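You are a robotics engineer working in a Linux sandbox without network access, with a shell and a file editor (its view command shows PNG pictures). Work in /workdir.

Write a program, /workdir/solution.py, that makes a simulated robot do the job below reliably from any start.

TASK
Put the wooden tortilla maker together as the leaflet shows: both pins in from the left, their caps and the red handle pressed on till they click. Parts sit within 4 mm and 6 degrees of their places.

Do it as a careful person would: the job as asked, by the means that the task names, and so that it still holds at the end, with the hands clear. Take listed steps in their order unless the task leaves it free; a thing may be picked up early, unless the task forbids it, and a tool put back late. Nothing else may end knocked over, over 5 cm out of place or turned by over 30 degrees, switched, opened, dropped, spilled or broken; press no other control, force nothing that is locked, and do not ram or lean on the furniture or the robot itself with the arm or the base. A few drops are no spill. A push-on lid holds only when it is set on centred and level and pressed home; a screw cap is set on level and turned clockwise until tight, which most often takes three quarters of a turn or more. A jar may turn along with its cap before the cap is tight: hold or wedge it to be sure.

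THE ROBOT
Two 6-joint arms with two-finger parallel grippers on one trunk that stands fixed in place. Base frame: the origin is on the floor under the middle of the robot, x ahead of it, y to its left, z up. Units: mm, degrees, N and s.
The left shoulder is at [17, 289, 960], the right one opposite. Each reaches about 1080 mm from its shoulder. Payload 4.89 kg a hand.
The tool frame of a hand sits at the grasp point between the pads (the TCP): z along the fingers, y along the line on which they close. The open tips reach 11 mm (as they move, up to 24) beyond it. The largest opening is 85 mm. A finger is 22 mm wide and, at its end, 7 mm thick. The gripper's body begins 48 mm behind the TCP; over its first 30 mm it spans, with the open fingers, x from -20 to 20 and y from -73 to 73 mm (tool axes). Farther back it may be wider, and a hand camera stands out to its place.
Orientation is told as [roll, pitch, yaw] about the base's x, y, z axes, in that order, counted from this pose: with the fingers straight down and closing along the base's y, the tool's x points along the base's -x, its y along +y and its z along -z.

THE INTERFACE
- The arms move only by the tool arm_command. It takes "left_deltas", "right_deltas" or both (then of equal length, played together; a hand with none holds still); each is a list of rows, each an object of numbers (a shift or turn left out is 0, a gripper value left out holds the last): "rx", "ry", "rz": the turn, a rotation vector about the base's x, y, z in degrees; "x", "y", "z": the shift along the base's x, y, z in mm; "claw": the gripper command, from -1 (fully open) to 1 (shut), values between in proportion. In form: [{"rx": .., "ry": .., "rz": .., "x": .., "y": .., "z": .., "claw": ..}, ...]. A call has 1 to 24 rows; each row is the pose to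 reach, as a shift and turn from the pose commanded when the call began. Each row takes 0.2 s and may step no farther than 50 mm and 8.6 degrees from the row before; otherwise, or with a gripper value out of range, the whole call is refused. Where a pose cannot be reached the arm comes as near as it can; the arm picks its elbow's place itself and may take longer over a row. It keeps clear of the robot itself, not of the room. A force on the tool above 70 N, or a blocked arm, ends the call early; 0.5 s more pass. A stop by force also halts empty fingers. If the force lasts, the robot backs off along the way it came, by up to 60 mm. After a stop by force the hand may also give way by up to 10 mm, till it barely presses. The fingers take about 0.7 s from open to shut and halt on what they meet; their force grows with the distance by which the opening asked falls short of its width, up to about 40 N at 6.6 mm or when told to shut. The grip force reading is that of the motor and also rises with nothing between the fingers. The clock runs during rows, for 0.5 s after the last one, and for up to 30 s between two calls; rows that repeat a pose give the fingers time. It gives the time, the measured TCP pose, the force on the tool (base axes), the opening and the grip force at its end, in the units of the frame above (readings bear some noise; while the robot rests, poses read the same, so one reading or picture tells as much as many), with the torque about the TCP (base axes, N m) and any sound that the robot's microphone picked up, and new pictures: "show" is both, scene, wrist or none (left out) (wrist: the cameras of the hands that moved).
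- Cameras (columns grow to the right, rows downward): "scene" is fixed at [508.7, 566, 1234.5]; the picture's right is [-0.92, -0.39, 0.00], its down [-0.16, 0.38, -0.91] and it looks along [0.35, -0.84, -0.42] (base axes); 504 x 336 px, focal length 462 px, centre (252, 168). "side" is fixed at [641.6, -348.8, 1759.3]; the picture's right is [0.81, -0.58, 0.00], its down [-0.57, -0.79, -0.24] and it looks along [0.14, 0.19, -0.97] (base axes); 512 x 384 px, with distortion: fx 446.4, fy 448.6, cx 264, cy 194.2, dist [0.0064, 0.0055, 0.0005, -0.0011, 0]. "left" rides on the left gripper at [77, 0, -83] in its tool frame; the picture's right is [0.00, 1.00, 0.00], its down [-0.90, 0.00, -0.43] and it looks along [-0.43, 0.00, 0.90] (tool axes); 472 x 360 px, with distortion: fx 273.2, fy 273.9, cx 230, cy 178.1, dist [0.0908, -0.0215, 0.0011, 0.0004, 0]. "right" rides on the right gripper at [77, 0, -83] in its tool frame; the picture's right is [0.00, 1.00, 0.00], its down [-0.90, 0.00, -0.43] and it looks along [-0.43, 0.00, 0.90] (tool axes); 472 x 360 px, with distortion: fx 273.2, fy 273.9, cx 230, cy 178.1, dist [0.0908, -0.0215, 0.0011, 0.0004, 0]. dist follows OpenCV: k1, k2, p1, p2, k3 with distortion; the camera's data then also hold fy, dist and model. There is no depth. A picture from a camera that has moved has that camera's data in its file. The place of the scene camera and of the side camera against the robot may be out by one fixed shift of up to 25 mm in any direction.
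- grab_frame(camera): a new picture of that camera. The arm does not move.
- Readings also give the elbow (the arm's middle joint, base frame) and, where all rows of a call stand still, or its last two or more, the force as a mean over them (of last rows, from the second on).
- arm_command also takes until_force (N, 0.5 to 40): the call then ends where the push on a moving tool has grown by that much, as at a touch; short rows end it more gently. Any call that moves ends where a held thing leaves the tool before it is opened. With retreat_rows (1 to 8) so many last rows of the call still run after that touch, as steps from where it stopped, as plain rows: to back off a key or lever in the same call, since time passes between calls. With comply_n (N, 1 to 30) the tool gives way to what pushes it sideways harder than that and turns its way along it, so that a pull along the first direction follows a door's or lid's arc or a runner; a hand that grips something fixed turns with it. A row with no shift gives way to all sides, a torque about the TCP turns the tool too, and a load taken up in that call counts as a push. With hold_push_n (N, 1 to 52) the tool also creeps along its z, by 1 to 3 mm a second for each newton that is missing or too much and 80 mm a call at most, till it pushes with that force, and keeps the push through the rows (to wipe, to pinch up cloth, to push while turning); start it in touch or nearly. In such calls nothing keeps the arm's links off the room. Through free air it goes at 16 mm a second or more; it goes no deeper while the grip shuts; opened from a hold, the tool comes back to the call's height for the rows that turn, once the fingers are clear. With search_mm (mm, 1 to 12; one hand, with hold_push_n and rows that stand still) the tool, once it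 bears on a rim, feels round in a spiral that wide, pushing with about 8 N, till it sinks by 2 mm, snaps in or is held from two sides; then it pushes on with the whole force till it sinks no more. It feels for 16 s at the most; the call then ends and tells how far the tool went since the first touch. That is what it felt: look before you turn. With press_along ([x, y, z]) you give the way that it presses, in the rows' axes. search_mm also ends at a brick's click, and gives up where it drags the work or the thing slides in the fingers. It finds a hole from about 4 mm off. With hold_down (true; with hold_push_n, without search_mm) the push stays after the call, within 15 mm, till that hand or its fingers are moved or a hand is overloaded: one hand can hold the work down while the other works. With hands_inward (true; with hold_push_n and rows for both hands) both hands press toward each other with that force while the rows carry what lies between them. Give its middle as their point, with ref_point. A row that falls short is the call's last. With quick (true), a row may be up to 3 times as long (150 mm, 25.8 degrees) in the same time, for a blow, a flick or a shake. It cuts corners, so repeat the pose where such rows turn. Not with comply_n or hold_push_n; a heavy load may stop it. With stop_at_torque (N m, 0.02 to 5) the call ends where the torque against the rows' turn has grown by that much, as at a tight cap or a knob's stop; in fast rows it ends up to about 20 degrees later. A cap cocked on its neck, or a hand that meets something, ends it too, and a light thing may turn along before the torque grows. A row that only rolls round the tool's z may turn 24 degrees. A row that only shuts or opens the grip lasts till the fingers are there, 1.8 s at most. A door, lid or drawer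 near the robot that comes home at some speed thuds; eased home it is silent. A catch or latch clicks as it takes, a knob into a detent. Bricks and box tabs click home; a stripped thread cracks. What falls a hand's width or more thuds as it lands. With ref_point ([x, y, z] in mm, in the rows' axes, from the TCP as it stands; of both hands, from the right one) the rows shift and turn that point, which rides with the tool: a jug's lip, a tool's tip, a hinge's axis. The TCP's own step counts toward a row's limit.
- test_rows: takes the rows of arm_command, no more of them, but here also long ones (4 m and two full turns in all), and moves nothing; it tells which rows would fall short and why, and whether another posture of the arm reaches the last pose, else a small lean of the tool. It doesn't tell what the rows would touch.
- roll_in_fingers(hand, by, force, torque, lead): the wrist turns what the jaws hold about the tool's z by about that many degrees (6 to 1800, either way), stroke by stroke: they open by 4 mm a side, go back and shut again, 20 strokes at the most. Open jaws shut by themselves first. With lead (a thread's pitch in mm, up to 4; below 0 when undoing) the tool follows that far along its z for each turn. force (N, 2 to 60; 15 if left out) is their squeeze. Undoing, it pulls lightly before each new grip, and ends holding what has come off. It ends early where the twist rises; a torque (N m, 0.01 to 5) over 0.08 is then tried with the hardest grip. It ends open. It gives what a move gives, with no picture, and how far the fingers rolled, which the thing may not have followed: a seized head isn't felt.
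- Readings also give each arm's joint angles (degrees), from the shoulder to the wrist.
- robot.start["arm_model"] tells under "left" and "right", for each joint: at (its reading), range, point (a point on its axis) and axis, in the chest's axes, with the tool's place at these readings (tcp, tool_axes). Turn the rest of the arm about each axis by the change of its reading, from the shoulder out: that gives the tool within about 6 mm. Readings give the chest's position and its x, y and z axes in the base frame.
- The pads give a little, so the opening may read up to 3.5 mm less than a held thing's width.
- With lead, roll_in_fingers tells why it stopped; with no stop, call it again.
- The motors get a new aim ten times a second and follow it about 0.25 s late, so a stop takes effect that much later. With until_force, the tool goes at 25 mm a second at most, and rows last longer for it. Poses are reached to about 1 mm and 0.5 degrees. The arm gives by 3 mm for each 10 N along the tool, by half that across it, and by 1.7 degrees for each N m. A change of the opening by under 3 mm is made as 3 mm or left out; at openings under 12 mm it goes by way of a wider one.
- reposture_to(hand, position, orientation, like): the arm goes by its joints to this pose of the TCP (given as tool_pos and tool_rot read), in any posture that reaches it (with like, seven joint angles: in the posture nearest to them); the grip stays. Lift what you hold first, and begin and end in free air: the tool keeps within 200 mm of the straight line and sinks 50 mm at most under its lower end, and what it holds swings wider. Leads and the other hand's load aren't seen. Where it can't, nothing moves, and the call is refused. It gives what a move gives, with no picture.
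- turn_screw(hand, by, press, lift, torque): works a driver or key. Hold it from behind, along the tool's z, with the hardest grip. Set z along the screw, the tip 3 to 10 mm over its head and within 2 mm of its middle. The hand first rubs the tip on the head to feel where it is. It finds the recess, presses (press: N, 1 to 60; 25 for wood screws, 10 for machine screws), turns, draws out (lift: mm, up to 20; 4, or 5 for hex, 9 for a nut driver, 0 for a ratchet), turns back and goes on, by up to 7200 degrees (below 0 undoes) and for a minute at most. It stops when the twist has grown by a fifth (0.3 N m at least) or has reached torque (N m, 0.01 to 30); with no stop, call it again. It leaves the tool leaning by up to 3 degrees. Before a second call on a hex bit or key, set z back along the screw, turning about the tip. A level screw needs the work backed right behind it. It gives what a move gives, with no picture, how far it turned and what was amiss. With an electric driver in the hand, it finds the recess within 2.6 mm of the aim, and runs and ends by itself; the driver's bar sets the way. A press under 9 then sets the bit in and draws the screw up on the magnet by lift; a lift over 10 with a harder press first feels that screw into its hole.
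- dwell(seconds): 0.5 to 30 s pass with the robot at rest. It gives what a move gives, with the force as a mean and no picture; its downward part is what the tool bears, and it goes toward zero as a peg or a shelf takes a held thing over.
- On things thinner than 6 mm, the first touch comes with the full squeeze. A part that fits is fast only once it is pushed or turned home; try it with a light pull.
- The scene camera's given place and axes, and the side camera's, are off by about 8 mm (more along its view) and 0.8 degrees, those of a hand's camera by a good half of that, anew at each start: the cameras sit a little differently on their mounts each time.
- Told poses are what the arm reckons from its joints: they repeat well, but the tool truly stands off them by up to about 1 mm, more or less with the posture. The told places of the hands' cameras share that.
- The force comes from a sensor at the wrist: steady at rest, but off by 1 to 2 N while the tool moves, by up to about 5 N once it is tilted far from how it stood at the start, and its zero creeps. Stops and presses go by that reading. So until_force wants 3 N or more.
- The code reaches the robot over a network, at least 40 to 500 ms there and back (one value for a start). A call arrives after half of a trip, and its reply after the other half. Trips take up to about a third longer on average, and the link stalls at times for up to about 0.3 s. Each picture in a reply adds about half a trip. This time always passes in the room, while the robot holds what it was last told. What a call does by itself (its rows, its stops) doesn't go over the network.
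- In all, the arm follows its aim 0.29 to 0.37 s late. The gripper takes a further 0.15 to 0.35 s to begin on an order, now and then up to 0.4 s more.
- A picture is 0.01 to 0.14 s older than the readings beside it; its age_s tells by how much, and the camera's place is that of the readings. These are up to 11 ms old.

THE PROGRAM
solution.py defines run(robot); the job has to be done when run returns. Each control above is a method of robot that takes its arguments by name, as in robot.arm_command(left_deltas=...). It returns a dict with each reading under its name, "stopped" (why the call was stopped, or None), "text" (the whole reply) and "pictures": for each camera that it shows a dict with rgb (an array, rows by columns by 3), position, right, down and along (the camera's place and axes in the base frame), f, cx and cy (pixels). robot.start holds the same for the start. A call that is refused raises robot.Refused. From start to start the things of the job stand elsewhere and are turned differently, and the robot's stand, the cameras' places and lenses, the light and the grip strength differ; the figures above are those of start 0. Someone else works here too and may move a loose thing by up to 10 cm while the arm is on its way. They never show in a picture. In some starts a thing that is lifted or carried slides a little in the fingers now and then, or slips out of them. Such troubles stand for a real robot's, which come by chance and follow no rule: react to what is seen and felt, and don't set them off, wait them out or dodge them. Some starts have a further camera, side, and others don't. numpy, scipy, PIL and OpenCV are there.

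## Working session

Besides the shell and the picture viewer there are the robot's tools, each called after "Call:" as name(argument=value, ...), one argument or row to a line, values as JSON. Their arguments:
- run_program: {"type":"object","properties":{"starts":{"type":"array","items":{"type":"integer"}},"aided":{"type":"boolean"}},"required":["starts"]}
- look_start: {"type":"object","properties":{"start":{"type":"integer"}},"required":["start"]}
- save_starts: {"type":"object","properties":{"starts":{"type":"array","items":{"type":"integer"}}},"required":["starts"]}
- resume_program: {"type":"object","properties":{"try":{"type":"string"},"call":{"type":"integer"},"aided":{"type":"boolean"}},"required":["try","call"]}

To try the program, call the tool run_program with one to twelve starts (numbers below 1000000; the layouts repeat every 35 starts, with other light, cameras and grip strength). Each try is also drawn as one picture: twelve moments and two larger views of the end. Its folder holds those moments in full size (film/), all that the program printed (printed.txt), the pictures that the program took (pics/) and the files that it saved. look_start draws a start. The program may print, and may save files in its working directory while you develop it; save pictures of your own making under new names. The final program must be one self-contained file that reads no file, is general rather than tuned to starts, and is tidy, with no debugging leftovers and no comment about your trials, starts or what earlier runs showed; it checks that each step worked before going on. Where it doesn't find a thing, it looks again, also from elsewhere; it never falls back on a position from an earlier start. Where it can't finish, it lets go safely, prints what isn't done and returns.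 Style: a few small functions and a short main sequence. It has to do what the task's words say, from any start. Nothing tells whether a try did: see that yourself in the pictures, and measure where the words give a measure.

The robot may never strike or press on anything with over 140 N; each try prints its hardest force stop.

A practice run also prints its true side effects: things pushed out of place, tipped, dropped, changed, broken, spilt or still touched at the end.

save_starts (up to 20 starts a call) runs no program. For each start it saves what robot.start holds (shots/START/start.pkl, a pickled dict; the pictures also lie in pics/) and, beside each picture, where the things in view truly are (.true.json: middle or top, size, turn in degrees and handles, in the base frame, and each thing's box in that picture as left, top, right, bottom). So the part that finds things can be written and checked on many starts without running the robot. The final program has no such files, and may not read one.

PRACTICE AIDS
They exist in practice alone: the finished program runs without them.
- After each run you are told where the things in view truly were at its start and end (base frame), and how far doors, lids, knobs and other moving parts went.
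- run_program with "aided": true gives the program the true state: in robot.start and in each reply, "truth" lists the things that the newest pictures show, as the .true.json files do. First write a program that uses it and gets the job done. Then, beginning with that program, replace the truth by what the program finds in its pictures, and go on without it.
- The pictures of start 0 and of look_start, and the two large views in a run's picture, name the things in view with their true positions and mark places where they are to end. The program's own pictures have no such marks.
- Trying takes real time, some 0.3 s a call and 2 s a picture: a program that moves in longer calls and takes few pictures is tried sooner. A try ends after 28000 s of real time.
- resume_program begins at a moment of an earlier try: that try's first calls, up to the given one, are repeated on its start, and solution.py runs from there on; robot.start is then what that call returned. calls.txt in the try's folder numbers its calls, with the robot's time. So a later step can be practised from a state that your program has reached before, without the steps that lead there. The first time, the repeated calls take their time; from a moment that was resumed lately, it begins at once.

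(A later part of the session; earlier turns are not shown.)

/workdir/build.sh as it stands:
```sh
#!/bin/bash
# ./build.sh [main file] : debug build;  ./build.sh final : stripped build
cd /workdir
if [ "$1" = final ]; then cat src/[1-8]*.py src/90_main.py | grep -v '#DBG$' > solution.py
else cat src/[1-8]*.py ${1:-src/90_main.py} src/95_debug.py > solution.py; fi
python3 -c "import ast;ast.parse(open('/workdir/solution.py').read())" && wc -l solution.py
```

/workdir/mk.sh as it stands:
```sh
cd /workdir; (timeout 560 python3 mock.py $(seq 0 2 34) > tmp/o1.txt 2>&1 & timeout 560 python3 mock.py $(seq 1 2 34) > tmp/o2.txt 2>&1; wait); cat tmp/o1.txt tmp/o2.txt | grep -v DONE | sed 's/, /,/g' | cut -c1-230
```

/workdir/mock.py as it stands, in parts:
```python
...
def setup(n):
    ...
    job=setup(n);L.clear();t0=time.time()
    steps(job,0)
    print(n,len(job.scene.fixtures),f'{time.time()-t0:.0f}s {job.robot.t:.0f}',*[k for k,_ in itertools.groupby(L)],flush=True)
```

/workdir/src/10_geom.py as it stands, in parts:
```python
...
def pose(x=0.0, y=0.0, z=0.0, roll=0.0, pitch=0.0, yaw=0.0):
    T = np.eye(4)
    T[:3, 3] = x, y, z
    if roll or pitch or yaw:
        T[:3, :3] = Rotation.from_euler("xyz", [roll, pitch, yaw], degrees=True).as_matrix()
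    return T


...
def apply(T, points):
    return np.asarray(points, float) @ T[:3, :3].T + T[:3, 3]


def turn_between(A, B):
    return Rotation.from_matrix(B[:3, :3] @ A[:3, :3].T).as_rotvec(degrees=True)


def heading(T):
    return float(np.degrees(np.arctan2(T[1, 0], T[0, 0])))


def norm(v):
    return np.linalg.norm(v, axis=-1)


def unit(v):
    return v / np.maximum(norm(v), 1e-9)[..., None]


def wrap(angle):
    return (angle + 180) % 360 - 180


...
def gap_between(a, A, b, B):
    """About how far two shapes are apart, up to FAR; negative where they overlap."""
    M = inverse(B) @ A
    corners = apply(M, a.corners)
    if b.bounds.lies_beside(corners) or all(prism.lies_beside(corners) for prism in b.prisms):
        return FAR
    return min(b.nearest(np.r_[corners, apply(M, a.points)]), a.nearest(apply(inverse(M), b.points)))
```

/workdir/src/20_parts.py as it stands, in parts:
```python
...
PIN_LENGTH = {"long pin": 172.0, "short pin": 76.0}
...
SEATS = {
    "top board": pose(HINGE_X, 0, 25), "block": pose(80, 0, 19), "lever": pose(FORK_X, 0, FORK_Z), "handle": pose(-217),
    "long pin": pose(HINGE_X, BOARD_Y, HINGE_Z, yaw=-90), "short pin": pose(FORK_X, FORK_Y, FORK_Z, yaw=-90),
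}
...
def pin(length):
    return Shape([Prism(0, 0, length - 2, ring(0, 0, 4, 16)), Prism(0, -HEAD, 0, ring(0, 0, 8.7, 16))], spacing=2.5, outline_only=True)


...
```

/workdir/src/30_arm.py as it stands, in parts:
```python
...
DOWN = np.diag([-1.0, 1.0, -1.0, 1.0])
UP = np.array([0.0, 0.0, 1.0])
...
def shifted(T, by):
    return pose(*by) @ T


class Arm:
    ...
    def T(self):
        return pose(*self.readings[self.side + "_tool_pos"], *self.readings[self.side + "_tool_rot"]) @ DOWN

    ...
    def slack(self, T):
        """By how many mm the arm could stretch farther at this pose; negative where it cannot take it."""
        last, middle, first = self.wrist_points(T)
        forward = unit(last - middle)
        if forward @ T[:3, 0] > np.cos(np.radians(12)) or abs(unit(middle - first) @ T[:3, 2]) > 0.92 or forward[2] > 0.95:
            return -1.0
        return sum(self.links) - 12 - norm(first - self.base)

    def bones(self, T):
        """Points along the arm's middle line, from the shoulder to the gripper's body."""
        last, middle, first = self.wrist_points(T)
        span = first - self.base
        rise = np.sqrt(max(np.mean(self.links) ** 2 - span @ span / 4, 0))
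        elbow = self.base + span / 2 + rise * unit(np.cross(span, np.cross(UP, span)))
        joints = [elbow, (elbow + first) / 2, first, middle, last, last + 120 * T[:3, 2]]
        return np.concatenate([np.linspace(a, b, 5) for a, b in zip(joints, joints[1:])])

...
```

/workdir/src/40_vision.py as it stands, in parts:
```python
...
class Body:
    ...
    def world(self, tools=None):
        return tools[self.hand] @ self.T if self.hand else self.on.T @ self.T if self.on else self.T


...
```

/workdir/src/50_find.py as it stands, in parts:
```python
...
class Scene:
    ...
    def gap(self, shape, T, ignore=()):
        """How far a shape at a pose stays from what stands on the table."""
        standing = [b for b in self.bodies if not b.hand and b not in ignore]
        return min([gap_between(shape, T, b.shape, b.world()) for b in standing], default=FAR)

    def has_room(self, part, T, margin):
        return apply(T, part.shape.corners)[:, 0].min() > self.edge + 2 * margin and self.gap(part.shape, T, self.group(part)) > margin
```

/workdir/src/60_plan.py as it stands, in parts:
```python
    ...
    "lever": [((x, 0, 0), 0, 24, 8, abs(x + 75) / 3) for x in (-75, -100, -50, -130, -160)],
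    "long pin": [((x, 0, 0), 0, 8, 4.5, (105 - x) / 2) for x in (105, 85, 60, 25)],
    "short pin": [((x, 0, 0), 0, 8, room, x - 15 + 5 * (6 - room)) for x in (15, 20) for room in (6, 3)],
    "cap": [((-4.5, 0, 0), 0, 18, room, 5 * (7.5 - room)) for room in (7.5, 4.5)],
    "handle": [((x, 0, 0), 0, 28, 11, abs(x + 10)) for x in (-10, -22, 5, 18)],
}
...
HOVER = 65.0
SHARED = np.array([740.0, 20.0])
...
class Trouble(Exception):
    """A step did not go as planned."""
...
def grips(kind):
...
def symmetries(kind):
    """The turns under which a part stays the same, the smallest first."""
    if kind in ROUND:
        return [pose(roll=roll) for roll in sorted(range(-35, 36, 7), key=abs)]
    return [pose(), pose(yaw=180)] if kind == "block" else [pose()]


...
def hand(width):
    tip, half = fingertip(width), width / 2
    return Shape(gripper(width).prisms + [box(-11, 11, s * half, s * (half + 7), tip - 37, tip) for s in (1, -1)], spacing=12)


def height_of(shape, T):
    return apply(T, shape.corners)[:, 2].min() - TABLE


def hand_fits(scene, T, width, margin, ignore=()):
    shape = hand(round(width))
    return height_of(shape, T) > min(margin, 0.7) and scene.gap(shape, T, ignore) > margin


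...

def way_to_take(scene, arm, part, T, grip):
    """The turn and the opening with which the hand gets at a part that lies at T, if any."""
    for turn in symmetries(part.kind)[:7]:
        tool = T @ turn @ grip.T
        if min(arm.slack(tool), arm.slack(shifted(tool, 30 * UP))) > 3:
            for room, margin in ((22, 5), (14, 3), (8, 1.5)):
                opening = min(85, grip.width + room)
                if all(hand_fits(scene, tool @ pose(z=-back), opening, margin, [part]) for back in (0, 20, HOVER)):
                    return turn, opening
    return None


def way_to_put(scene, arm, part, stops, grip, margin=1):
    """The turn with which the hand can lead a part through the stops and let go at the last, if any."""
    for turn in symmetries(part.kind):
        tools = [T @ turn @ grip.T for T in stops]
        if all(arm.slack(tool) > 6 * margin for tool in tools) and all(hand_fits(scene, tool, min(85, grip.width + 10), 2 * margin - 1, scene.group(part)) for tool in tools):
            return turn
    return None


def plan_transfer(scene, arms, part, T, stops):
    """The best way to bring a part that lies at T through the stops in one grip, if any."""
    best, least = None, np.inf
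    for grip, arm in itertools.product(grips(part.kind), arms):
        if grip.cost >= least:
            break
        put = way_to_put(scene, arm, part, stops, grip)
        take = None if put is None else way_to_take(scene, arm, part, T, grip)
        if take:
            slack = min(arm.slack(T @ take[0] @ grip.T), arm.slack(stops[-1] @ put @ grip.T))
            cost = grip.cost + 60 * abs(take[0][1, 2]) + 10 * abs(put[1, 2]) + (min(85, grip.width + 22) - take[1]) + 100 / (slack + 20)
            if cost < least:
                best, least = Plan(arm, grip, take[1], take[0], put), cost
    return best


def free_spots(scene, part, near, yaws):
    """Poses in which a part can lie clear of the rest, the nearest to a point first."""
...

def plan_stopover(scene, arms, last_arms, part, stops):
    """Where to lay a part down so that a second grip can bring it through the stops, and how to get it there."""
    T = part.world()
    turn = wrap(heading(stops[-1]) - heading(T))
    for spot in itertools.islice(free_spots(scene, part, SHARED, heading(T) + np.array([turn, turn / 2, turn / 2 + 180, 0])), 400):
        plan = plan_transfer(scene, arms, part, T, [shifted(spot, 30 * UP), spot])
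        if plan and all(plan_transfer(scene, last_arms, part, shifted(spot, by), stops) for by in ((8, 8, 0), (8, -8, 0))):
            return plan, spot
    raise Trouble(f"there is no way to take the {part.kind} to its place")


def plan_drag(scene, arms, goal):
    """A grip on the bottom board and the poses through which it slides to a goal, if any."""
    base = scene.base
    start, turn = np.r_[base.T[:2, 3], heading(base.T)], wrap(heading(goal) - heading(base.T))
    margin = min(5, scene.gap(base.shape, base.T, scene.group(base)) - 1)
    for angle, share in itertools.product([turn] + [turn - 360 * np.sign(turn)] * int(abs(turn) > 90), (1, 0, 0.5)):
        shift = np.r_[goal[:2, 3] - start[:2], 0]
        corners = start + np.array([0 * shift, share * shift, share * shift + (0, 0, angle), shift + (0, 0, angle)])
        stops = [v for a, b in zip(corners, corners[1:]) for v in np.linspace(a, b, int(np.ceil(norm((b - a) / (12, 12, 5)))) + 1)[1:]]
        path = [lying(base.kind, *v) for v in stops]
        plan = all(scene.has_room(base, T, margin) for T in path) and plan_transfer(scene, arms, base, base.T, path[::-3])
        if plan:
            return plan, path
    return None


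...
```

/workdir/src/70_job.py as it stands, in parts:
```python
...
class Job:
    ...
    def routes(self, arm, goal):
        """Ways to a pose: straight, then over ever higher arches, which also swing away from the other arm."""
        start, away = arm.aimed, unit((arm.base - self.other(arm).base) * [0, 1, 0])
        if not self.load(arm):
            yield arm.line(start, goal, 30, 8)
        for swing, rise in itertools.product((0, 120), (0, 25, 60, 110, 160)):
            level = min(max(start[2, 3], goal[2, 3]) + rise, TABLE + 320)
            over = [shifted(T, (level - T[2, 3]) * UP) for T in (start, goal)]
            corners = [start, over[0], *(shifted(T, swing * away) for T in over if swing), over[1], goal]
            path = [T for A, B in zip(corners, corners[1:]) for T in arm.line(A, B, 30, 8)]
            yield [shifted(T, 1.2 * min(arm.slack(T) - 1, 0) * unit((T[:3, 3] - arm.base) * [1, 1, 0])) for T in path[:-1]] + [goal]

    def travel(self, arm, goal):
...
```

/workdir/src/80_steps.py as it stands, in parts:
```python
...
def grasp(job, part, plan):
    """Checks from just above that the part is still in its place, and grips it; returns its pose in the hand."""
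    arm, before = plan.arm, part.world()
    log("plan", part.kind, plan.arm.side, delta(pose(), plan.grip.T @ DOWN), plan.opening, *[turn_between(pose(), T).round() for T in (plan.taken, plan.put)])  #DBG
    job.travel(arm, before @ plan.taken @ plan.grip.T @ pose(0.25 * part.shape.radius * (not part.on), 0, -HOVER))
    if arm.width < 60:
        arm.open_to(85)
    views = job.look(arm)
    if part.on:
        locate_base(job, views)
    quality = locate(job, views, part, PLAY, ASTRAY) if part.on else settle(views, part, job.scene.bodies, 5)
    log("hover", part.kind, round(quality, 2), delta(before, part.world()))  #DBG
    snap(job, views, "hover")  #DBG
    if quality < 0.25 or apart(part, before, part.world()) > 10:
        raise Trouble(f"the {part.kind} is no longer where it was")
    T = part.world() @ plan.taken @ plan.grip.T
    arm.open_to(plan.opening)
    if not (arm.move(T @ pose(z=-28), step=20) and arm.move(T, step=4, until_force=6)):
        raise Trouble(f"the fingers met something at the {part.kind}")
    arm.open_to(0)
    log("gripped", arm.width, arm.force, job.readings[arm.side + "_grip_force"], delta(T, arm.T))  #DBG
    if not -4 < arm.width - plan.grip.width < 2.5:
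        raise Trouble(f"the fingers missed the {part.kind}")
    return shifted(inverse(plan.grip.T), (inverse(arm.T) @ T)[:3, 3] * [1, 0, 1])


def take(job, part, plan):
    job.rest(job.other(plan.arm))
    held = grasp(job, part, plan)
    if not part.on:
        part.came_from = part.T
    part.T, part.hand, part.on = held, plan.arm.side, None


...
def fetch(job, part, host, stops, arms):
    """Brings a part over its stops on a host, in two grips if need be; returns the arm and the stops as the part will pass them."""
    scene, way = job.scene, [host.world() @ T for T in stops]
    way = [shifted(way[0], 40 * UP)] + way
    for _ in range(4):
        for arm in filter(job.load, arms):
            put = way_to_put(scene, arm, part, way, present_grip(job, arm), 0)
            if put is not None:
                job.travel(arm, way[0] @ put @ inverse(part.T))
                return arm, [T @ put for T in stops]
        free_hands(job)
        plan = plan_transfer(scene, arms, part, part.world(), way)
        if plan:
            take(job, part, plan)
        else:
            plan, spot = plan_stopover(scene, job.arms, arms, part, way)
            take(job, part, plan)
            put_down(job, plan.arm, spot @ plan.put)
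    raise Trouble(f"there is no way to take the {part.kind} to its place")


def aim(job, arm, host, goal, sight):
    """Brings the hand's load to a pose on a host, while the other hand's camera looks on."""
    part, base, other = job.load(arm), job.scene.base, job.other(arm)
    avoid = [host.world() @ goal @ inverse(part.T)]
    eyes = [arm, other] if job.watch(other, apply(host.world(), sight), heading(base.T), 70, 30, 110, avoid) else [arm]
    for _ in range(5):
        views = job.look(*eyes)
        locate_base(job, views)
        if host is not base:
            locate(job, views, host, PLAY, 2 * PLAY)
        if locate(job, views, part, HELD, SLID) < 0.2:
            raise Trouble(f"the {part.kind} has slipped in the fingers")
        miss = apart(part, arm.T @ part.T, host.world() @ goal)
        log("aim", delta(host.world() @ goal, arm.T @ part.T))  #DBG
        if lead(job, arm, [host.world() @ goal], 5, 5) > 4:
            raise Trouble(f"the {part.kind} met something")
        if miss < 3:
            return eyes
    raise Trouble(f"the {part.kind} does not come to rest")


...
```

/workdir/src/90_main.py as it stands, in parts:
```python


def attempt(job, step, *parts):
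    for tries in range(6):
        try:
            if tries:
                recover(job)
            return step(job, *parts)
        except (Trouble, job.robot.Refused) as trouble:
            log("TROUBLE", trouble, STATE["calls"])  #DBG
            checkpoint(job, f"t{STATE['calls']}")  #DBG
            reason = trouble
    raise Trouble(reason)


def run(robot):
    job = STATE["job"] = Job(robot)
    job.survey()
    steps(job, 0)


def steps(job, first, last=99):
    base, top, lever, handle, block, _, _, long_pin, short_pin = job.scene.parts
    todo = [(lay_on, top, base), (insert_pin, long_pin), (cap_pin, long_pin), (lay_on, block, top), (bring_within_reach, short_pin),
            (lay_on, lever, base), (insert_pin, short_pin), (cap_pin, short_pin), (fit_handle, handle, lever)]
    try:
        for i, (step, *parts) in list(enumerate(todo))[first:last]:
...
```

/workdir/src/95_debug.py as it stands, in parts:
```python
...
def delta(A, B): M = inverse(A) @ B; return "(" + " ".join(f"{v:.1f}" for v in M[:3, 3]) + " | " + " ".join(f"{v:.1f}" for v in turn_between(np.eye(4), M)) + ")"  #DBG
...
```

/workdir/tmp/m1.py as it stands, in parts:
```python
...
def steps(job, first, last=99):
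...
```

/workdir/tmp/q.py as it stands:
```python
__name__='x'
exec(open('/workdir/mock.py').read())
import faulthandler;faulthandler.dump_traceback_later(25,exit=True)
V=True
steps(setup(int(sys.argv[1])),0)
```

```bash
cd /workdir && timeout 60 python3 -u tmp/q.py 9 2>&1 | tail -8 | cut -c1-150; cat > tmp/q2.py <<'E'
__name__='x'
exec(open('/workdir/mock.py').read())
for n in (14,3,16,28,29,32):
    job=setup(n);S=job.scene;p=S.parts[8];arm=job.right
    print(n,p.T[:2,3],round(heading(p.T)),'best slack',round(max(arm.slack(p.T@t@g.T) for g in grips(p.kind) for t in symmetries(p.kind)[:7])),[ (round(np.degrees(np.arcsin(t[2,1]))),round(max(arm.slack(p.T@t@g.T) for g in grips(p.kind))),round(max(height_of(hand(16),p.T@t@g.T) for g in grips(p.kind)),1)) for t in symmetries(p.kind)[1::2]],sum(way_to_take(S,arm,p,p.T,g) is not None for g in grips(p.kind)))
job=setup(9);S=job.scene;p=S.parts[7]
print(p.T[:2,3],heading(p.T),gap_between(p.shape,p.T,S.base.shape,S.base.T),[max(a.slack(p.T@g.T) for g in grips(p.kind)) for a in job.arms])
E
timeout 200 python3 tmp/q2.py | sed 's/np.float64//g'
```

```text
lead (0.0 0.0 0.0 | 0.0 0.0 -0.0) [0. 0. 0.] 68
CHECK top board 1 (0.0 0.0 0.0 | 0.0 0.0 0.0)
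Timeout (0:00:25)!
Thread 0x00007fc47a51f780 (most recent call first):
  File "/workdir/src/10_geom.py", line 48 in norm
  File "/workdir/src/10_geom.py", line ??? in unit
  <invalid frame>
14 [1037.54 -438.07] -91 best slack 25 [(-7, -97, (3.8)), (-14, -125, (2.0)), (-21, -153, (-0.7)), (-28, -180, (-3.4)), (-35, -208, (-5.8))] 0
3 [1079.47 -366.96] -129 best slack 54 [(-7, -6, (3.8)), (-14, -26, (2.0)), (-21, -46, (-0.7)), (-28, -67, (-3.4)), (-35, -90, (-5.8))] 8
16 [1016.44 -442.58] -72 best slack 56 [(-7, -30, (3.8)), (-14, -53, (2.0)), (-21, -78, (-0.7)), (-28, -102, (-3.4)), (-35, -127, (-5.8))] 14
28 [1040.48 -447.99] -104 best slack 37 [(-7, -72, (3.8)), (-14, -101, (2.0)), (-21, -130, (-0.7)), (-28, -159, (-3.4)), (-35, -187, (-5.8))] 0
29 [1046.08 -431.12] -111 best slack 47 [(-7, -46, (3.8)), (-14, -73, (2.0)), (-21, -101, (-0.7)), (-28, -129, (-3.4)), (-35, -158, (-5.8))] 4
32 [1023.93 -491.97] -65 best slack 58 [(-7, -17, (3.8)), (-14, -38, (2.0)), (-21, -60, (-0.7)), (-28, -81, (-3.4)), (-35, -103, (-5.8))] 12
[ 764.62 -241.05] -89.00000000000003 20.679458322177965 [(34.775655317791006), (208.80950621451393)]
```

```bash
cd /workdir && python3 - <<'E'
p='src/60_plan.py';s=open(p).read()
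s=s.replace("for x in (15, 20) for room in (6, 3)]","for x in (15, 20, 32) for room in (6, 3)]")
s=s.replace("for room in (7.5, 4.5)],","for room in (7.5, 4.5)] + [((0, 0, 0), 90, 17, 7.5, 60)],")
s=s.replace("for x in (-10, -22, 5, 18)],","for x in (-10, -22, 5, 18)] + [((0, 0, 0), 90, 62, 11, 60)],")
a=s.index("def way_to_take");b=s.index("def way_to_put")
s=s[:a]+'''def way_to_take(scene, arm, part, T, grip):
    """The turn and the opening with which the hand gets at a part that lies at T, if any. Closing jaws may swivel a pin."""
    turns = [(turn, 0) for turn in symmetries(part.kind)[:7]]
    if part.kind in PIN_LENGTH:
        x = apply(grip.T, (0, 0, 20))[0]
        turns += [(pose(x, yaw=yaw) @ pose(-x), abs(yaw) / 2) for yaw in (20, -20, 40, -40)]
    for turn, wider in turns:
        tool = T @ turn @ grip.T
        if min(arm.slack(tool), arm.slack(shifted(tool, 30 * UP))) > 5 and (not wider or scene.has_room(part, T @ turn, 2)):
            for room, margin in ((22, 5), (14, 3), (8, 1.5)):
                opening = min(85, grip.width + room + wider)
                if all(hand_fits(scene, tool @ pose(z=-back), opening, margin, [part]) for back in (0, 20, HOVER)):
                    return turn, opening
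    return None


'''+s[b:]
s=s.replace('''def plan_transfer(scene, arms, part, T, stops):
    """The best way to bring a part that lies at T through the stops in one grip, if any."""
    best, least = None, np.inf
    for grip, arm in itertools.product(grips(part.kind), arms):
''','''def holds(part, arms):
    return list(itertools.product(grips(part.kind), arms))


def plan_transfer(scene, options, part, T, stops):
    """The best of these grips and arms to bring a part that lies at T through the stops, if any."""
    best, least = None, np.inf
    for grip, arm in options:
''')
s=s.replace("cost = grip.cost + 60 * abs(take[0][1, 2]) + 10 * abs(put[1, 2]) + (min(85, grip.width + 22) - take[1]) + 100 / (slack + 20)",
"cost = grip.cost + 1.5 * norm(turn_between(pose(), take[0])) + 10 * abs(put[1, 2]) + abs(grip.width + 22 - take[1]) + 400 / (slack + 15)")
a=s.index("def plan_stopover");b=s.index("def plan_drag")
s=s[:a]+'''def plan_stopover(scene, arms, last_arms, part, stops):
    """Where to lay a part down so that a second grip can bring it through the stops, and how to get it there."""
    T = part.world()
    first = [(grip, arm) for grip, arm in holds(part, arms) if way_to_take(scene, arm, part, T, grip)]
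    second = [(grip, arm) for grip, arm in holds(part, last_arms) if way_to_put(scene, arm, part, stops, grip) is not None]
    turn = wrap(heading(stops[-1]) - heading(T))
    for spot in free_spots(scene, part, SHARED, heading(T) + np.array([turn, turn / 2, turn / 2 + 180, 0])) if first and second else ():
        if all(any(way_to_take(scene, arm, part, shifted(spot, (8, y, 0)), grip) for grip, arm in second) for y in (8, -8)):
            plan = plan_transfer(scene, first, part, T, [shifted(spot, 30 * UP), spot])
            if plan:
                return plan, spot
    raise Trouble(f"there is no way to take the {part.kind} to its place")


'''+s[b:]
s=s.replace("plan_transfer(scene, arms, base, base.T","plan_transfer(scene, holds(base, arms), base, base.T")
open(p,'w').write(s)
p='src/80_steps.py';s=open(p).read()
s=s.replace("plan_transfer(scene, arms, part, part.world(), way)","plan_transfer(scene, holds(part, arms), part, part.world(), way)")
s=s.replace('''    job.travel(arm, before @ plan.taken @ plan.grip.T @ pose(0.25 * part.shape.radius * (not part.on), 0, -HOVER))
''','''    job.travel(arm, arm.within_reach(before @ plan.taken @ plan.grip.T @ pose(0.25 * part.shape.radius * (not part.on), 0, -HOVER)))
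''')
open(p,'w').write(s)
p='src/30_arm.py';s=open(p).read()
s=s.replace('''    def bones(self, T):''','''    def within_reach(self, T):
        return shifted(T, 1.2 * min(self.slack(T) - 1, 0) * unit((T[:3, 3] - self.base) * [1, 1, 0]))

    def bones(self, T):''')
open(p,'w').write(s)
p='src/70_job.py';s=open(p).read()
s=s.replace("[shifted(T, 1.2 * min(arm.slack(T) - 1, 0) * unit((T[:3, 3] - arm.base) * [1, 1, 0])) for T in path[:-1]]","[arm.within_reach(T) for T in path[:-1]]")
open(p,'w').write(s)
s=open('mock.py').read()
s=s.replace("    steps(job,0)\n","    import signal\n    def boom(*a): raise TimeoutError('/'.join(f.name for f in traceback.extract_stack()[3:8]))\n    signal.signal(signal.SIGALRM,boom);signal.alarm(40)\n    try: steps(job,0)\n    except TimeoutError as e: L.append(f'TIMEOUT {e}')\n    signal.alarm(0)\n")
open('mock.py','w').write(s)
E
bash mk.sh
```

```text
0 2 5s 544 toR loL caR blR drag (830,-140,0) boR leR shR shL caR haR
2 2 6s 576 toR loL caR blR drag (850,-120,0) boR leR shR shL caR haR
4 2 5s 547 toR loL caR blR drag (830,-140,0) boR leR shR shL caR haR
6 2 5s 548 toR loL caR blR drag (830,-140,0) boR leR shR shL caR haR
8 2 4s 547 toR loL caR blR drag (800,-200,0) boR leR shR shL caR haR
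10 2 5s 547 toR loL caR blR drag (800,-200,0) boR leR shR shL caR haR
12 2 5s 544 toR loL caR blR drag (830,-140,0) boR leR shR shL caR haR
14 2 5s 546 toR loL caR blR drag (830,-140,0) boR leR shR shL caR haR
16 2 5s 555 toR loL caR blR drag (830,-140,0) boR leR shR shL caR haR
18 2 5s 583 toL toR loL caR blR drag (830,-140,0) boR leR shR shL caR haR
20 2 5s 559 toR loL caR blR leR shR shL caR haR
22 2 4s 538 toR loL caR blR drag (800,-200,0) boR leR shR shL caR haR
24 2 4s 531 toR loL caR blR leR shR shL caR haR
26 2 6s 589 toR NOVIEW drag (870,-200,0) boR loL caR blR drag (830,-140,0) boR leR shR shL caR haR
28 2 5s 548 toR loL caR blR drag (850,-120,0) boR leR shR shL caR haR
30 2 6s 570 toR drag (930,-280,0) boR loL caR blR drag (830,-140,0) boR leR shR shL caR haR
32 2 6s 574 toR NOVIEW drag (910,-260,0) boR loL caR blR drag (830,-140,0) boR leR shR shL caR haR
34 2 4s 585 toL toR NOVIEW drag (900,-200,0) boR loL caR blR drag (840,-140,0) boR leR shR shL caR haR
1 2 5s 580 toL toR loL caR blR drag (830,-140,0) boR leR shR shL caR haR
3 2 5s 579 toR loL caR blR drag (850,-120,0) boR leR shR shL caR haR
5 2 4s 545 toR loL caR blR drag (780,-220,0) boR leR shR shL caR haR
7 2 4s 547 toR loL caR blR drag (830,-140,0) boR leR shR shL caR haR
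FAILED 1 there is no way to take the long pin to its place
9 2 9s 188 toR TROUBLE there is no way to take the long pin to its place
11 2 4s 542 toR loL caR blR drag (780,-220,0) boR leR shR shL caR haR
13 2 4s 545 toR loL caR blR drag (830,-140,0) boR leR shR shL caR haR
15 2 6s 617 toL toR NOVIEW drag (910,-220,0) boR loL caR blR drag (830,-140,0) boR leR shR shL caR haR
17 2 5s 544 toR loL caR blR drag (850,-120,0) boR leR shR shL caR haR
19 2 4s 552 toR loL caR blR drag (780,-220,0) boR leR shR shL caR haR
21 2 4s 540 toR loL caR blR drag (800,-200,0) boR leR shR shL caR haR
23 2 4s 553 toR loL caR blR drag (800,-200,0) boR leR shR shL caR haR
25 2 5s 548 toR loL caR blR drag (830,-140,0) boR leR shR shL caR haR
27 2 5s 555 toR loL caR blR drag (830,-140,0) boR leR shR shL caR haR
29 2 5s 541 toR loL caR blR drag (830,-140,0) boR leR shR shL caR haR
31 2 5s 557 toR loL caR blR drag (830,-140,0) boR leR shR shL caR haR
33 2 5s 576 toR loL caR blR drag (850,-120,0) boR leR shR shL caR haR
```

```bash
cd /workdir && sed -i 's/apply(host.world(), sight), heading(base.T), 70, 30, 110, avoid)/apply(host.world(), sight), 0, 70, 30, 110, avoid)/' src/80_steps.py && cat > tmp/q2.py <<'E'
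__name__='x'
exec(open('/workdir/mock.py').read())
job=setup(9);steps(job,0,1);S=job.scene;p=S.parts[7];seat=S.base.T@SEATS[p.kind]
stops=[shifted(seat@pose(-179),40*UP),seat@pose(-179),seat@pose(-130)]
print(S.edge,sum(bool(way_to_take(S,a,p,p.T,g)) for g,a in holds(p,job.arms)),sum(way_to_put(S,a,p,stops,g) is not None for g,a in holds(p,[job.left])))
for g in grips(p.kind):
    if abs(g.T[0,3]-105)<15 and g.T[0,0]<0: print(delta(pose(),g.T@DOWN),[round(job.left.slack(T@pose(roll=35)@g.T)) for T in stops],[round(S.gap(hand(18),T@pose(roll=35)@g.T,[p])) for T in stops],round(height_of(hand(18),stops[-1]@pose(roll=35)@g.T)))
E
timeout 200 python3 tmp/q2.py | sed 's/np.float64//g'
```

```text
DONE
650 0 55
(105.0 0.0 19.5 | 0.0 0.0 0.0) [91, 91, 57] [22, 20, 14] 21
(108.7 0.0 21.0 | 0.0 10.0 0.0) [63, 63, 29] [22, 20, 12] 21
(101.3 0.0 21.0 | 0.0 -10.0 0.0) [116, 115, 83] [22, 20, 12] 21
(112.9 0.0 21.8 | 0.0 20.0 0.0) [31, 31, -4] [22, 22, 8] 21
(97.1 0.0 21.8 | 0.0 -20.0 0.0) [136, 134, 103] [22, 18, 11] 21
(92.9 0.0 21.8 | 0.0 20.0 0.0) [45, 46, 10] [22, 22, 15] 21
(117.6 0.0 21.7 | 0.0 30.0 0.0) [-5, -4, -41] [22, 22, 5] 21
(92.4 0.0 21.7 | 0.0 -30.0 0.0) [148, 146, 116] [22, 18, 12] 21
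(97.6 0.0 21.7 | 0.0 30.0 0.0) [10, 11, -26] [22, 22, 11] 21
(102.6 0.0 20.9 | 0.0 40.0 0.0) [-30, -29, -67] [22, 19, 7] 21
```

```bash
cd /workdir && python3 - <<'E'
p='src/60_plan.py';s=open(p).read()
old="[((x, 0, 0), 0, 8, 4.5, (105 - x) / 2) for x in (105, 85, 60, 25)]"
assert old in s
s=s.replace(old,"[((x, 0, 0), 0, 8, room, abs(105 - x) / 2 + 9 * (4.5 - room)) for x in (105, 85, 60, 25, 150) for room in (4.5, 2.8)]")
open(p,'w').write(s)
E
grep -c "sight), 0, 70" src/80_steps.py; timeout 200 python3 mock.py 9 26 34 | cut -c1-200; ./build.sh
```

```text
1
DONE
9 2 5s 547 toR loL caR blR drag (830, -140, 0) boR leR shR shL caR haR
DONE
26 2 5s 589 toR NOVIEW drag (870, -200, 0) boR loL caR blR drag (830, -140, 0) boR leR shR shL caR haR
DONE
34 2 5s 596 toL toR drag (900, -200, 0) boR loL caR blR drag (840, -140, 0) boR leR shR shL caR haR
1603 solution.py
```

Call:
run_program(
  starts=[36,44,49,50],
)

```text
start 36: the program ran to its end; ended at 1083 s after 434 calls; force stops 0; side effects: none; picture: runs/021_start36/film.png
truly, at the start (base frame, mm): bottom board middle [935.0, -229.0, 788.0], turned -86.0 degrees; top board middle [936.0, 0.0, 757.0], turned -173.0 degrees; pressure block middle [751.0, -32.0, 751.0], turned -12.0 degrees; wooden lever middle [908.0, -352.0, 752.0], turned -92.0 degrees; long pin middle [718.0, -200.0, 747.0], turned 103.0 degrees; short pin middle [937.0, -473.0, 747.0], turned 122.0 degrees; pin cap middle [689.0, -322.0, 749.0], turned -175.0 degrees; pin cap middle [854.0, -477.0, 749.0], turned -163.0 degrees; lever handle middle [747.0, -418.0, 754.0], turned -174.0 degrees; red tape gun middle [866.0, 214.0, 769.0], turned 10.0 degrees
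truly, at the end (base frame, mm): bottom board middle [833.0, -146.0, 788.0], turned -90.0 degrees; top board middle [815.0, -146.0, 782.0], turned -90.0 degrees; pressure block middle [813.0, -146.0, 795.0], turned -90.0 degrees; wooden lever middle [828.0, -146.0, 819.0], turned -90.0 degrees; long pin middle [733.0, -144.0, 777.0], turned 0.0 degrees; short pin middle [928.0, -145.0, 819.0], turned 0.0 degrees; pin cap middle [732.0, -234.0, 777.0], turned 0.0 degrees; pin cap middle [927.0, -187.0, 819.0], turned 180.0 degrees; lever handle middle [711.0, -146.0, 819.0], turned -89.0 degrees; brown carton right bottom flap middle [746.0, 405.0, 744.0], turned to -0.0 degrees (shut 90.0, open 0.0); brown carton back bottom flap middle [742.0, 443.0, 751.0], turned to 0.0 degrees (shut 90.0, open 0.0); brown carton right wall middle [832.0, 405.0, 744.0], turned to 2.0 degrees (shut 90.0, open 0.0); brown carton back wall middle [832.0, 443.0, 751.0], turned to 178.0 degrees (shut 90.0, open 0.0)
truly, parts that move: brown carton right bottom flap turns from 90 (shut) to 0 (open) degrees: -0 at the start, -0 to -0 on the way, -0 at the end; brown carton back bottom flap turns from 90 (shut) to 0 (open) degrees: 0 at the start, 0 to 0 on the way, 0 at the end; brown carton right wall turns from 90 (shut) to 0 (open) degrees: 2 at the start, 2 to 2 on the way, 2 at the end; brown carton back wall turns from 90 (shut) to 0 (open) degrees: 178 at the start, 178 to 178 on the way, 178 at the end; brown carton right top flap turns from 90 (shut) to 0 (open) degrees: -0 at the start, -0 to -0 on the way, -0 at the end; brown carton back top flap turns from 90 (shut) to 0 (open) degrees: 0 at the start, 0 to 0 on the way, 0 at the end
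[66] the left arm was stopped on its way 25
[138] the left arm was stopped on its way 54
[219] the left arm was stopped on its way 84
[340] the top board does not sit right 128
DONE

start 44: the program ran to its end; ended at 521 s after 200 calls; force stops 0; side effects: tortilla lever is still touched; picture: runs/021_start44/film.png
truly, at the start (base frame, mm): bottom board middle [907.0, -283.0, 788.0], turned -90.0 degrees; top board middle [900.0, -71.0, 757.0], turned -89.0 degrees; pressure block middle [688.0, -100.0, 751.0], turned 14.0 degrees; wooden lever middle [910.0, -434.0, 752.0], turned -88.0 degrees; long pin middle [766.0, -320.0, 747.0], turned 91.0 degrees; short pin middle [903.0, -528.0, 747.0], turned 86.0 degrees; pin cap middle [684.0, -335.0, 749.0], turned 166.0 degrees; pin cap middle [859.0, -564.0, 749.0], turned 148.0 degrees; lever handle middle [748.0, -530.0, 754.0], turned 147.0 degrees; red tape gun middle [816.0, 114.0, 769.0], turned 10.0 degrees; brown carton right bottom flap middle [696.0, 305.0, 744.0], turned to -0.0 degrees (shut 90.0, open 0.0); brown carton back bottom flap middle [692.0, 343.0, 751.0], turned to 0.0 degrees (shut 90.0, open 0.0); brown carton right wall middle [782.0, 305.0, 744.0], turned to 2.0 degrees (shut 90.0, open 0.0); brown carton back wall middle [782.0, 343.0, 751.0], turned to 178.0 degrees (shut 90.0, open 0.0)
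truly, at the end (base frame, mm): bottom board middle [800.0, -203.0, 788.0], turned -89.0 degrees; top board middle [783.0, -204.0, 782.0], turned -89.0 degrees; pressure block middle [781.0, -205.0, 795.0], turned -89.0 degrees; wooden lever middle [792.0, -204.0, 826.0], turned -89.0 degrees; long pin middle [700.0, -204.0, 777.0], turned 1.0 degrees; short pin middle [903.0, -528.0, 747.0], turned 86.0 degrees; pin cap middle [702.0, -294.0, 777.0], turned 1.0 degrees; pin cap middle [859.0, -564.0, 749.0], turned 148.0 degrees; lever handle middle [748.0, -530.0, 754.0], turned 147.0 degrees; tortilla maker leaflet middle [1150.0, -237.0, 873.0], turned -93.0 degrees; red tape gun middle [816.0, 114.0, 769.0], turned 10.0 degrees
truly, parts that move: brown carton right bottom flap turns from 90 (shut) to 0 (open) degrees: -0 at the start, -0 to -0 on the way, -0 at the end; brown carton back bottom flap turns from 90 (shut) to 0 (open) degrees: 0 at the start, 0 to 0 on the way, 0 at the end; brown carton right wall turns from 90 (shut) to 0 (open) degrees: 2 at the start, 2 to 2 on the way, 2 at the end; brown carton back wall turns from 90 (shut) to 0 (open) degrees: 178 at the start, 178 to 178 on the way, 178 at the end; brown carton front bottom flap turns from 90 (shut) to 0 (open) degrees: 0 at the start, 0 to 0 on the way, 0 at the end; brown carton left bottom flap turns from 90 (shut) to 0 (open) degrees: 0 at the start, 0 to 0 on the way, 0 at the end; brown carton left wall turns from 90 (shut) to 0 (open) degrees: 2 at the start, 2 to 2 on the way, 2 at the end; brown carton right top flap turns from 90 (shut) to 0 (open) degrees: -0 at the start, -0 to -0 on the way, -0 at the end
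[480] the lever does not go into its place 180
[488] the left arm was stopped on its way 184
[496] the left arm was stopped on its way 188
[504] the left arm was stopped on its way 192
[512] the left arm was stopped on its way 196
[521] the left arm was stopped on its way 200
FAILED 5 the left arm was stopped on its way

start 49: the program ran to its end; ended at 745 s after 281 calls; force stops 0; side effects: none; picture: runs/021_start49/film.png
truly, at the start (base frame, mm): bottom board middle [876.0, -245.0, 788.0], turned -90.0 degrees; top board middle [959.0, -20.0, 757.0], turned -109.0 degrees; pressure block middle [722.0, -35.0, 751.0], turned 143.0 degrees; wooden lever middle [882.0, -376.0, 752.0], turned -90.0 degrees; long pin middle [705.0, -190.0, 747.0], turned 89.0 degrees; short pin middle [1037.0, -469.0, 747.0], turned 89.0 degrees; pin cap middle [682.0, -315.0, 749.0], turned 155.0 degrees; pin cap middle [780.0, -458.0, 749.0], turned 154.0 degrees; lever handle middle [716.0, -437.0, 754.0], turned 162.0 degrees
truly, at the end (base frame, mm): bottom board middle [835.0, -147.0, 788.0], turned -90.0 degrees; top board middle [817.0, -147.0, 782.0], turned -90.0 degrees; pressure block middle [815.0, -147.0, 795.0], turned 90.0 degrees; wooden lever middle [830.0, -147.0, 819.0], turned -90.0 degrees; long pin middle [735.0, -145.0, 777.0], turned 180.0 degrees; short pin middle [929.0, -146.0, 819.0], turned 0.0 degrees; pin cap middle [734.0, -235.0, 777.0], turned 0.0 degrees; pin cap middle [929.0, -188.0, 819.0], turned -175.0 degrees; lever handle middle [713.0, -146.0, 819.0], turned -46.0 degrees; brown carton right wall middle [832.0, 404.0, 744.0], turned to 2.0 degrees (shut 90.0, open 0.0); brown carton back wall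 middle [832.0, 442.0, 751.0], turned to 178.0 degrees (shut 90.0, open 0.0)
truly, parts that move: brown carton right bottom flap turns from 90 (shut) to 0 (open) degrees: -0 at the start, -0 to -0 on the way, -0 at the end; brown carton back bottom flap turns from 90 (shut) to 0 (open) degrees: 0 at the start, 0 to 0 on the way, 0 at the end; brown carton right wall turns from 90 (shut) to 0 (open) degrees: 2 at the start, 2 to 2 on the way, 2 at the end; brown carton back wall turns from 90 (shut) to 0 (open) degrees: 178 at the start, 178 to 178 on the way, 178 at the end; brown carton right top flap turns from 90 (shut) to 0 (open) degrees: -0 at the start, -0 to -0 on the way, -0 at the end; brown carton back top flap turns from 90 (shut) to 0 (open) degrees: 0 at the start, 0 to 0 on the way, 0 at the end
DONE

start 50: the program ran to its end; ended at 899 s after 365 calls; force stops 0; side effects: none; picture: runs/021_start50/film.png
truly, at the start (base frame, mm): bottom board middle [906.0, -216.0, 788.0], turned 110.0 degrees; top board middle [929.0, 11.0, 757.0], turned -83.0 degrees; pressure block middle [724.0, 50.0, 751.0], turned 146.0 degrees; wooden lever middle [879.0, -376.0, 752.0], turned -87.0 degrees; long pin middle [726.0, -171.0, 747.0], turned 91.0 degrees; short pin middle [972.0, -456.0, 747.0], turned 118.0 degrees; pin cap middle [796.0, -460.0, 749.0], turned -167.0 degrees; pin cap middle [858.0, -480.0, 749.0], turned -175.0 degrees; lever handle middle [812.0, -519.0, 754.0], turned 170.0 degrees
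truly, at the end (base frame, mm): bottom board middle [850.0, -118.0, 788.0], turned -91.0 degrees; top board middle [832.0, -118.0, 782.0], turned -91.0 degrees; pressure block middle [830.0, -118.0, 795.0], turned 89.0 degrees; wooden lever middle [845.0, -119.0, 819.0], turned -91.0 degrees; long pin middle [750.0, -116.0, 777.0], turned -1.0 degrees; short pin middle [945.0, -119.0, 819.0], turned -1.0 degrees; pin cap middle [749.0, -206.0, 777.0], turned -1.0 degrees; pin cap middle [944.0, -161.0, 819.0], turned -1.0 degrees; lever handle middle [728.0, -117.0, 819.0], turned -60.0 degrees; brown carton right bottom flap middle [746.0, 405.0, 744.0], turned to -0.0 degrees (shut 90.0, open 0.0); brown carton back bottom flap middle [742.0, 443.0, 751.0], turned to 0.0 degrees (shut 90.0, open 0.0); brown carton right wall middle [832.0, 405.0, 744.0], turned to 2.0 degrees (shut 90.0, open 0.0); brown carton back wall middle [832.0, 443.0, 751.0], turned to 178.0 degrees (shut 90.0, open 0.0)
truly, parts that move: brown carton right bottom flap turns from 90 (shut) to 0 (open) degrees: -0 at the start, -0 to -0 on the way, -0 at the end; brown carton back bottom flap turns from 90 (shut) to 0 (open) degrees: 0 at the start, 0 to 0 on the way, 0 at the end; brown carton right wall turns from 90 (shut) to 0 (open) degrees: 2 at the start, 2 to 2 on the way, 2 at the end; brown carton back wall turns from 90 (shut) to 0 (open) degrees: 178 at the start, 178 to 178 on the way, 178 at the end; brown carton right top flap turns from 90 (shut) to 0 (open) degrees: -0 at the start, -0 to -0 on the way, -0 at the end; brown carton back top flap turns from 90 (shut) to 0 (open) degrees: 0 at the start, 0 to 0 on the way, 0 at the end
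[149] the bottom board is no longer where it was 56
[223] the bottom board did not slide all the way 88
DONE
```

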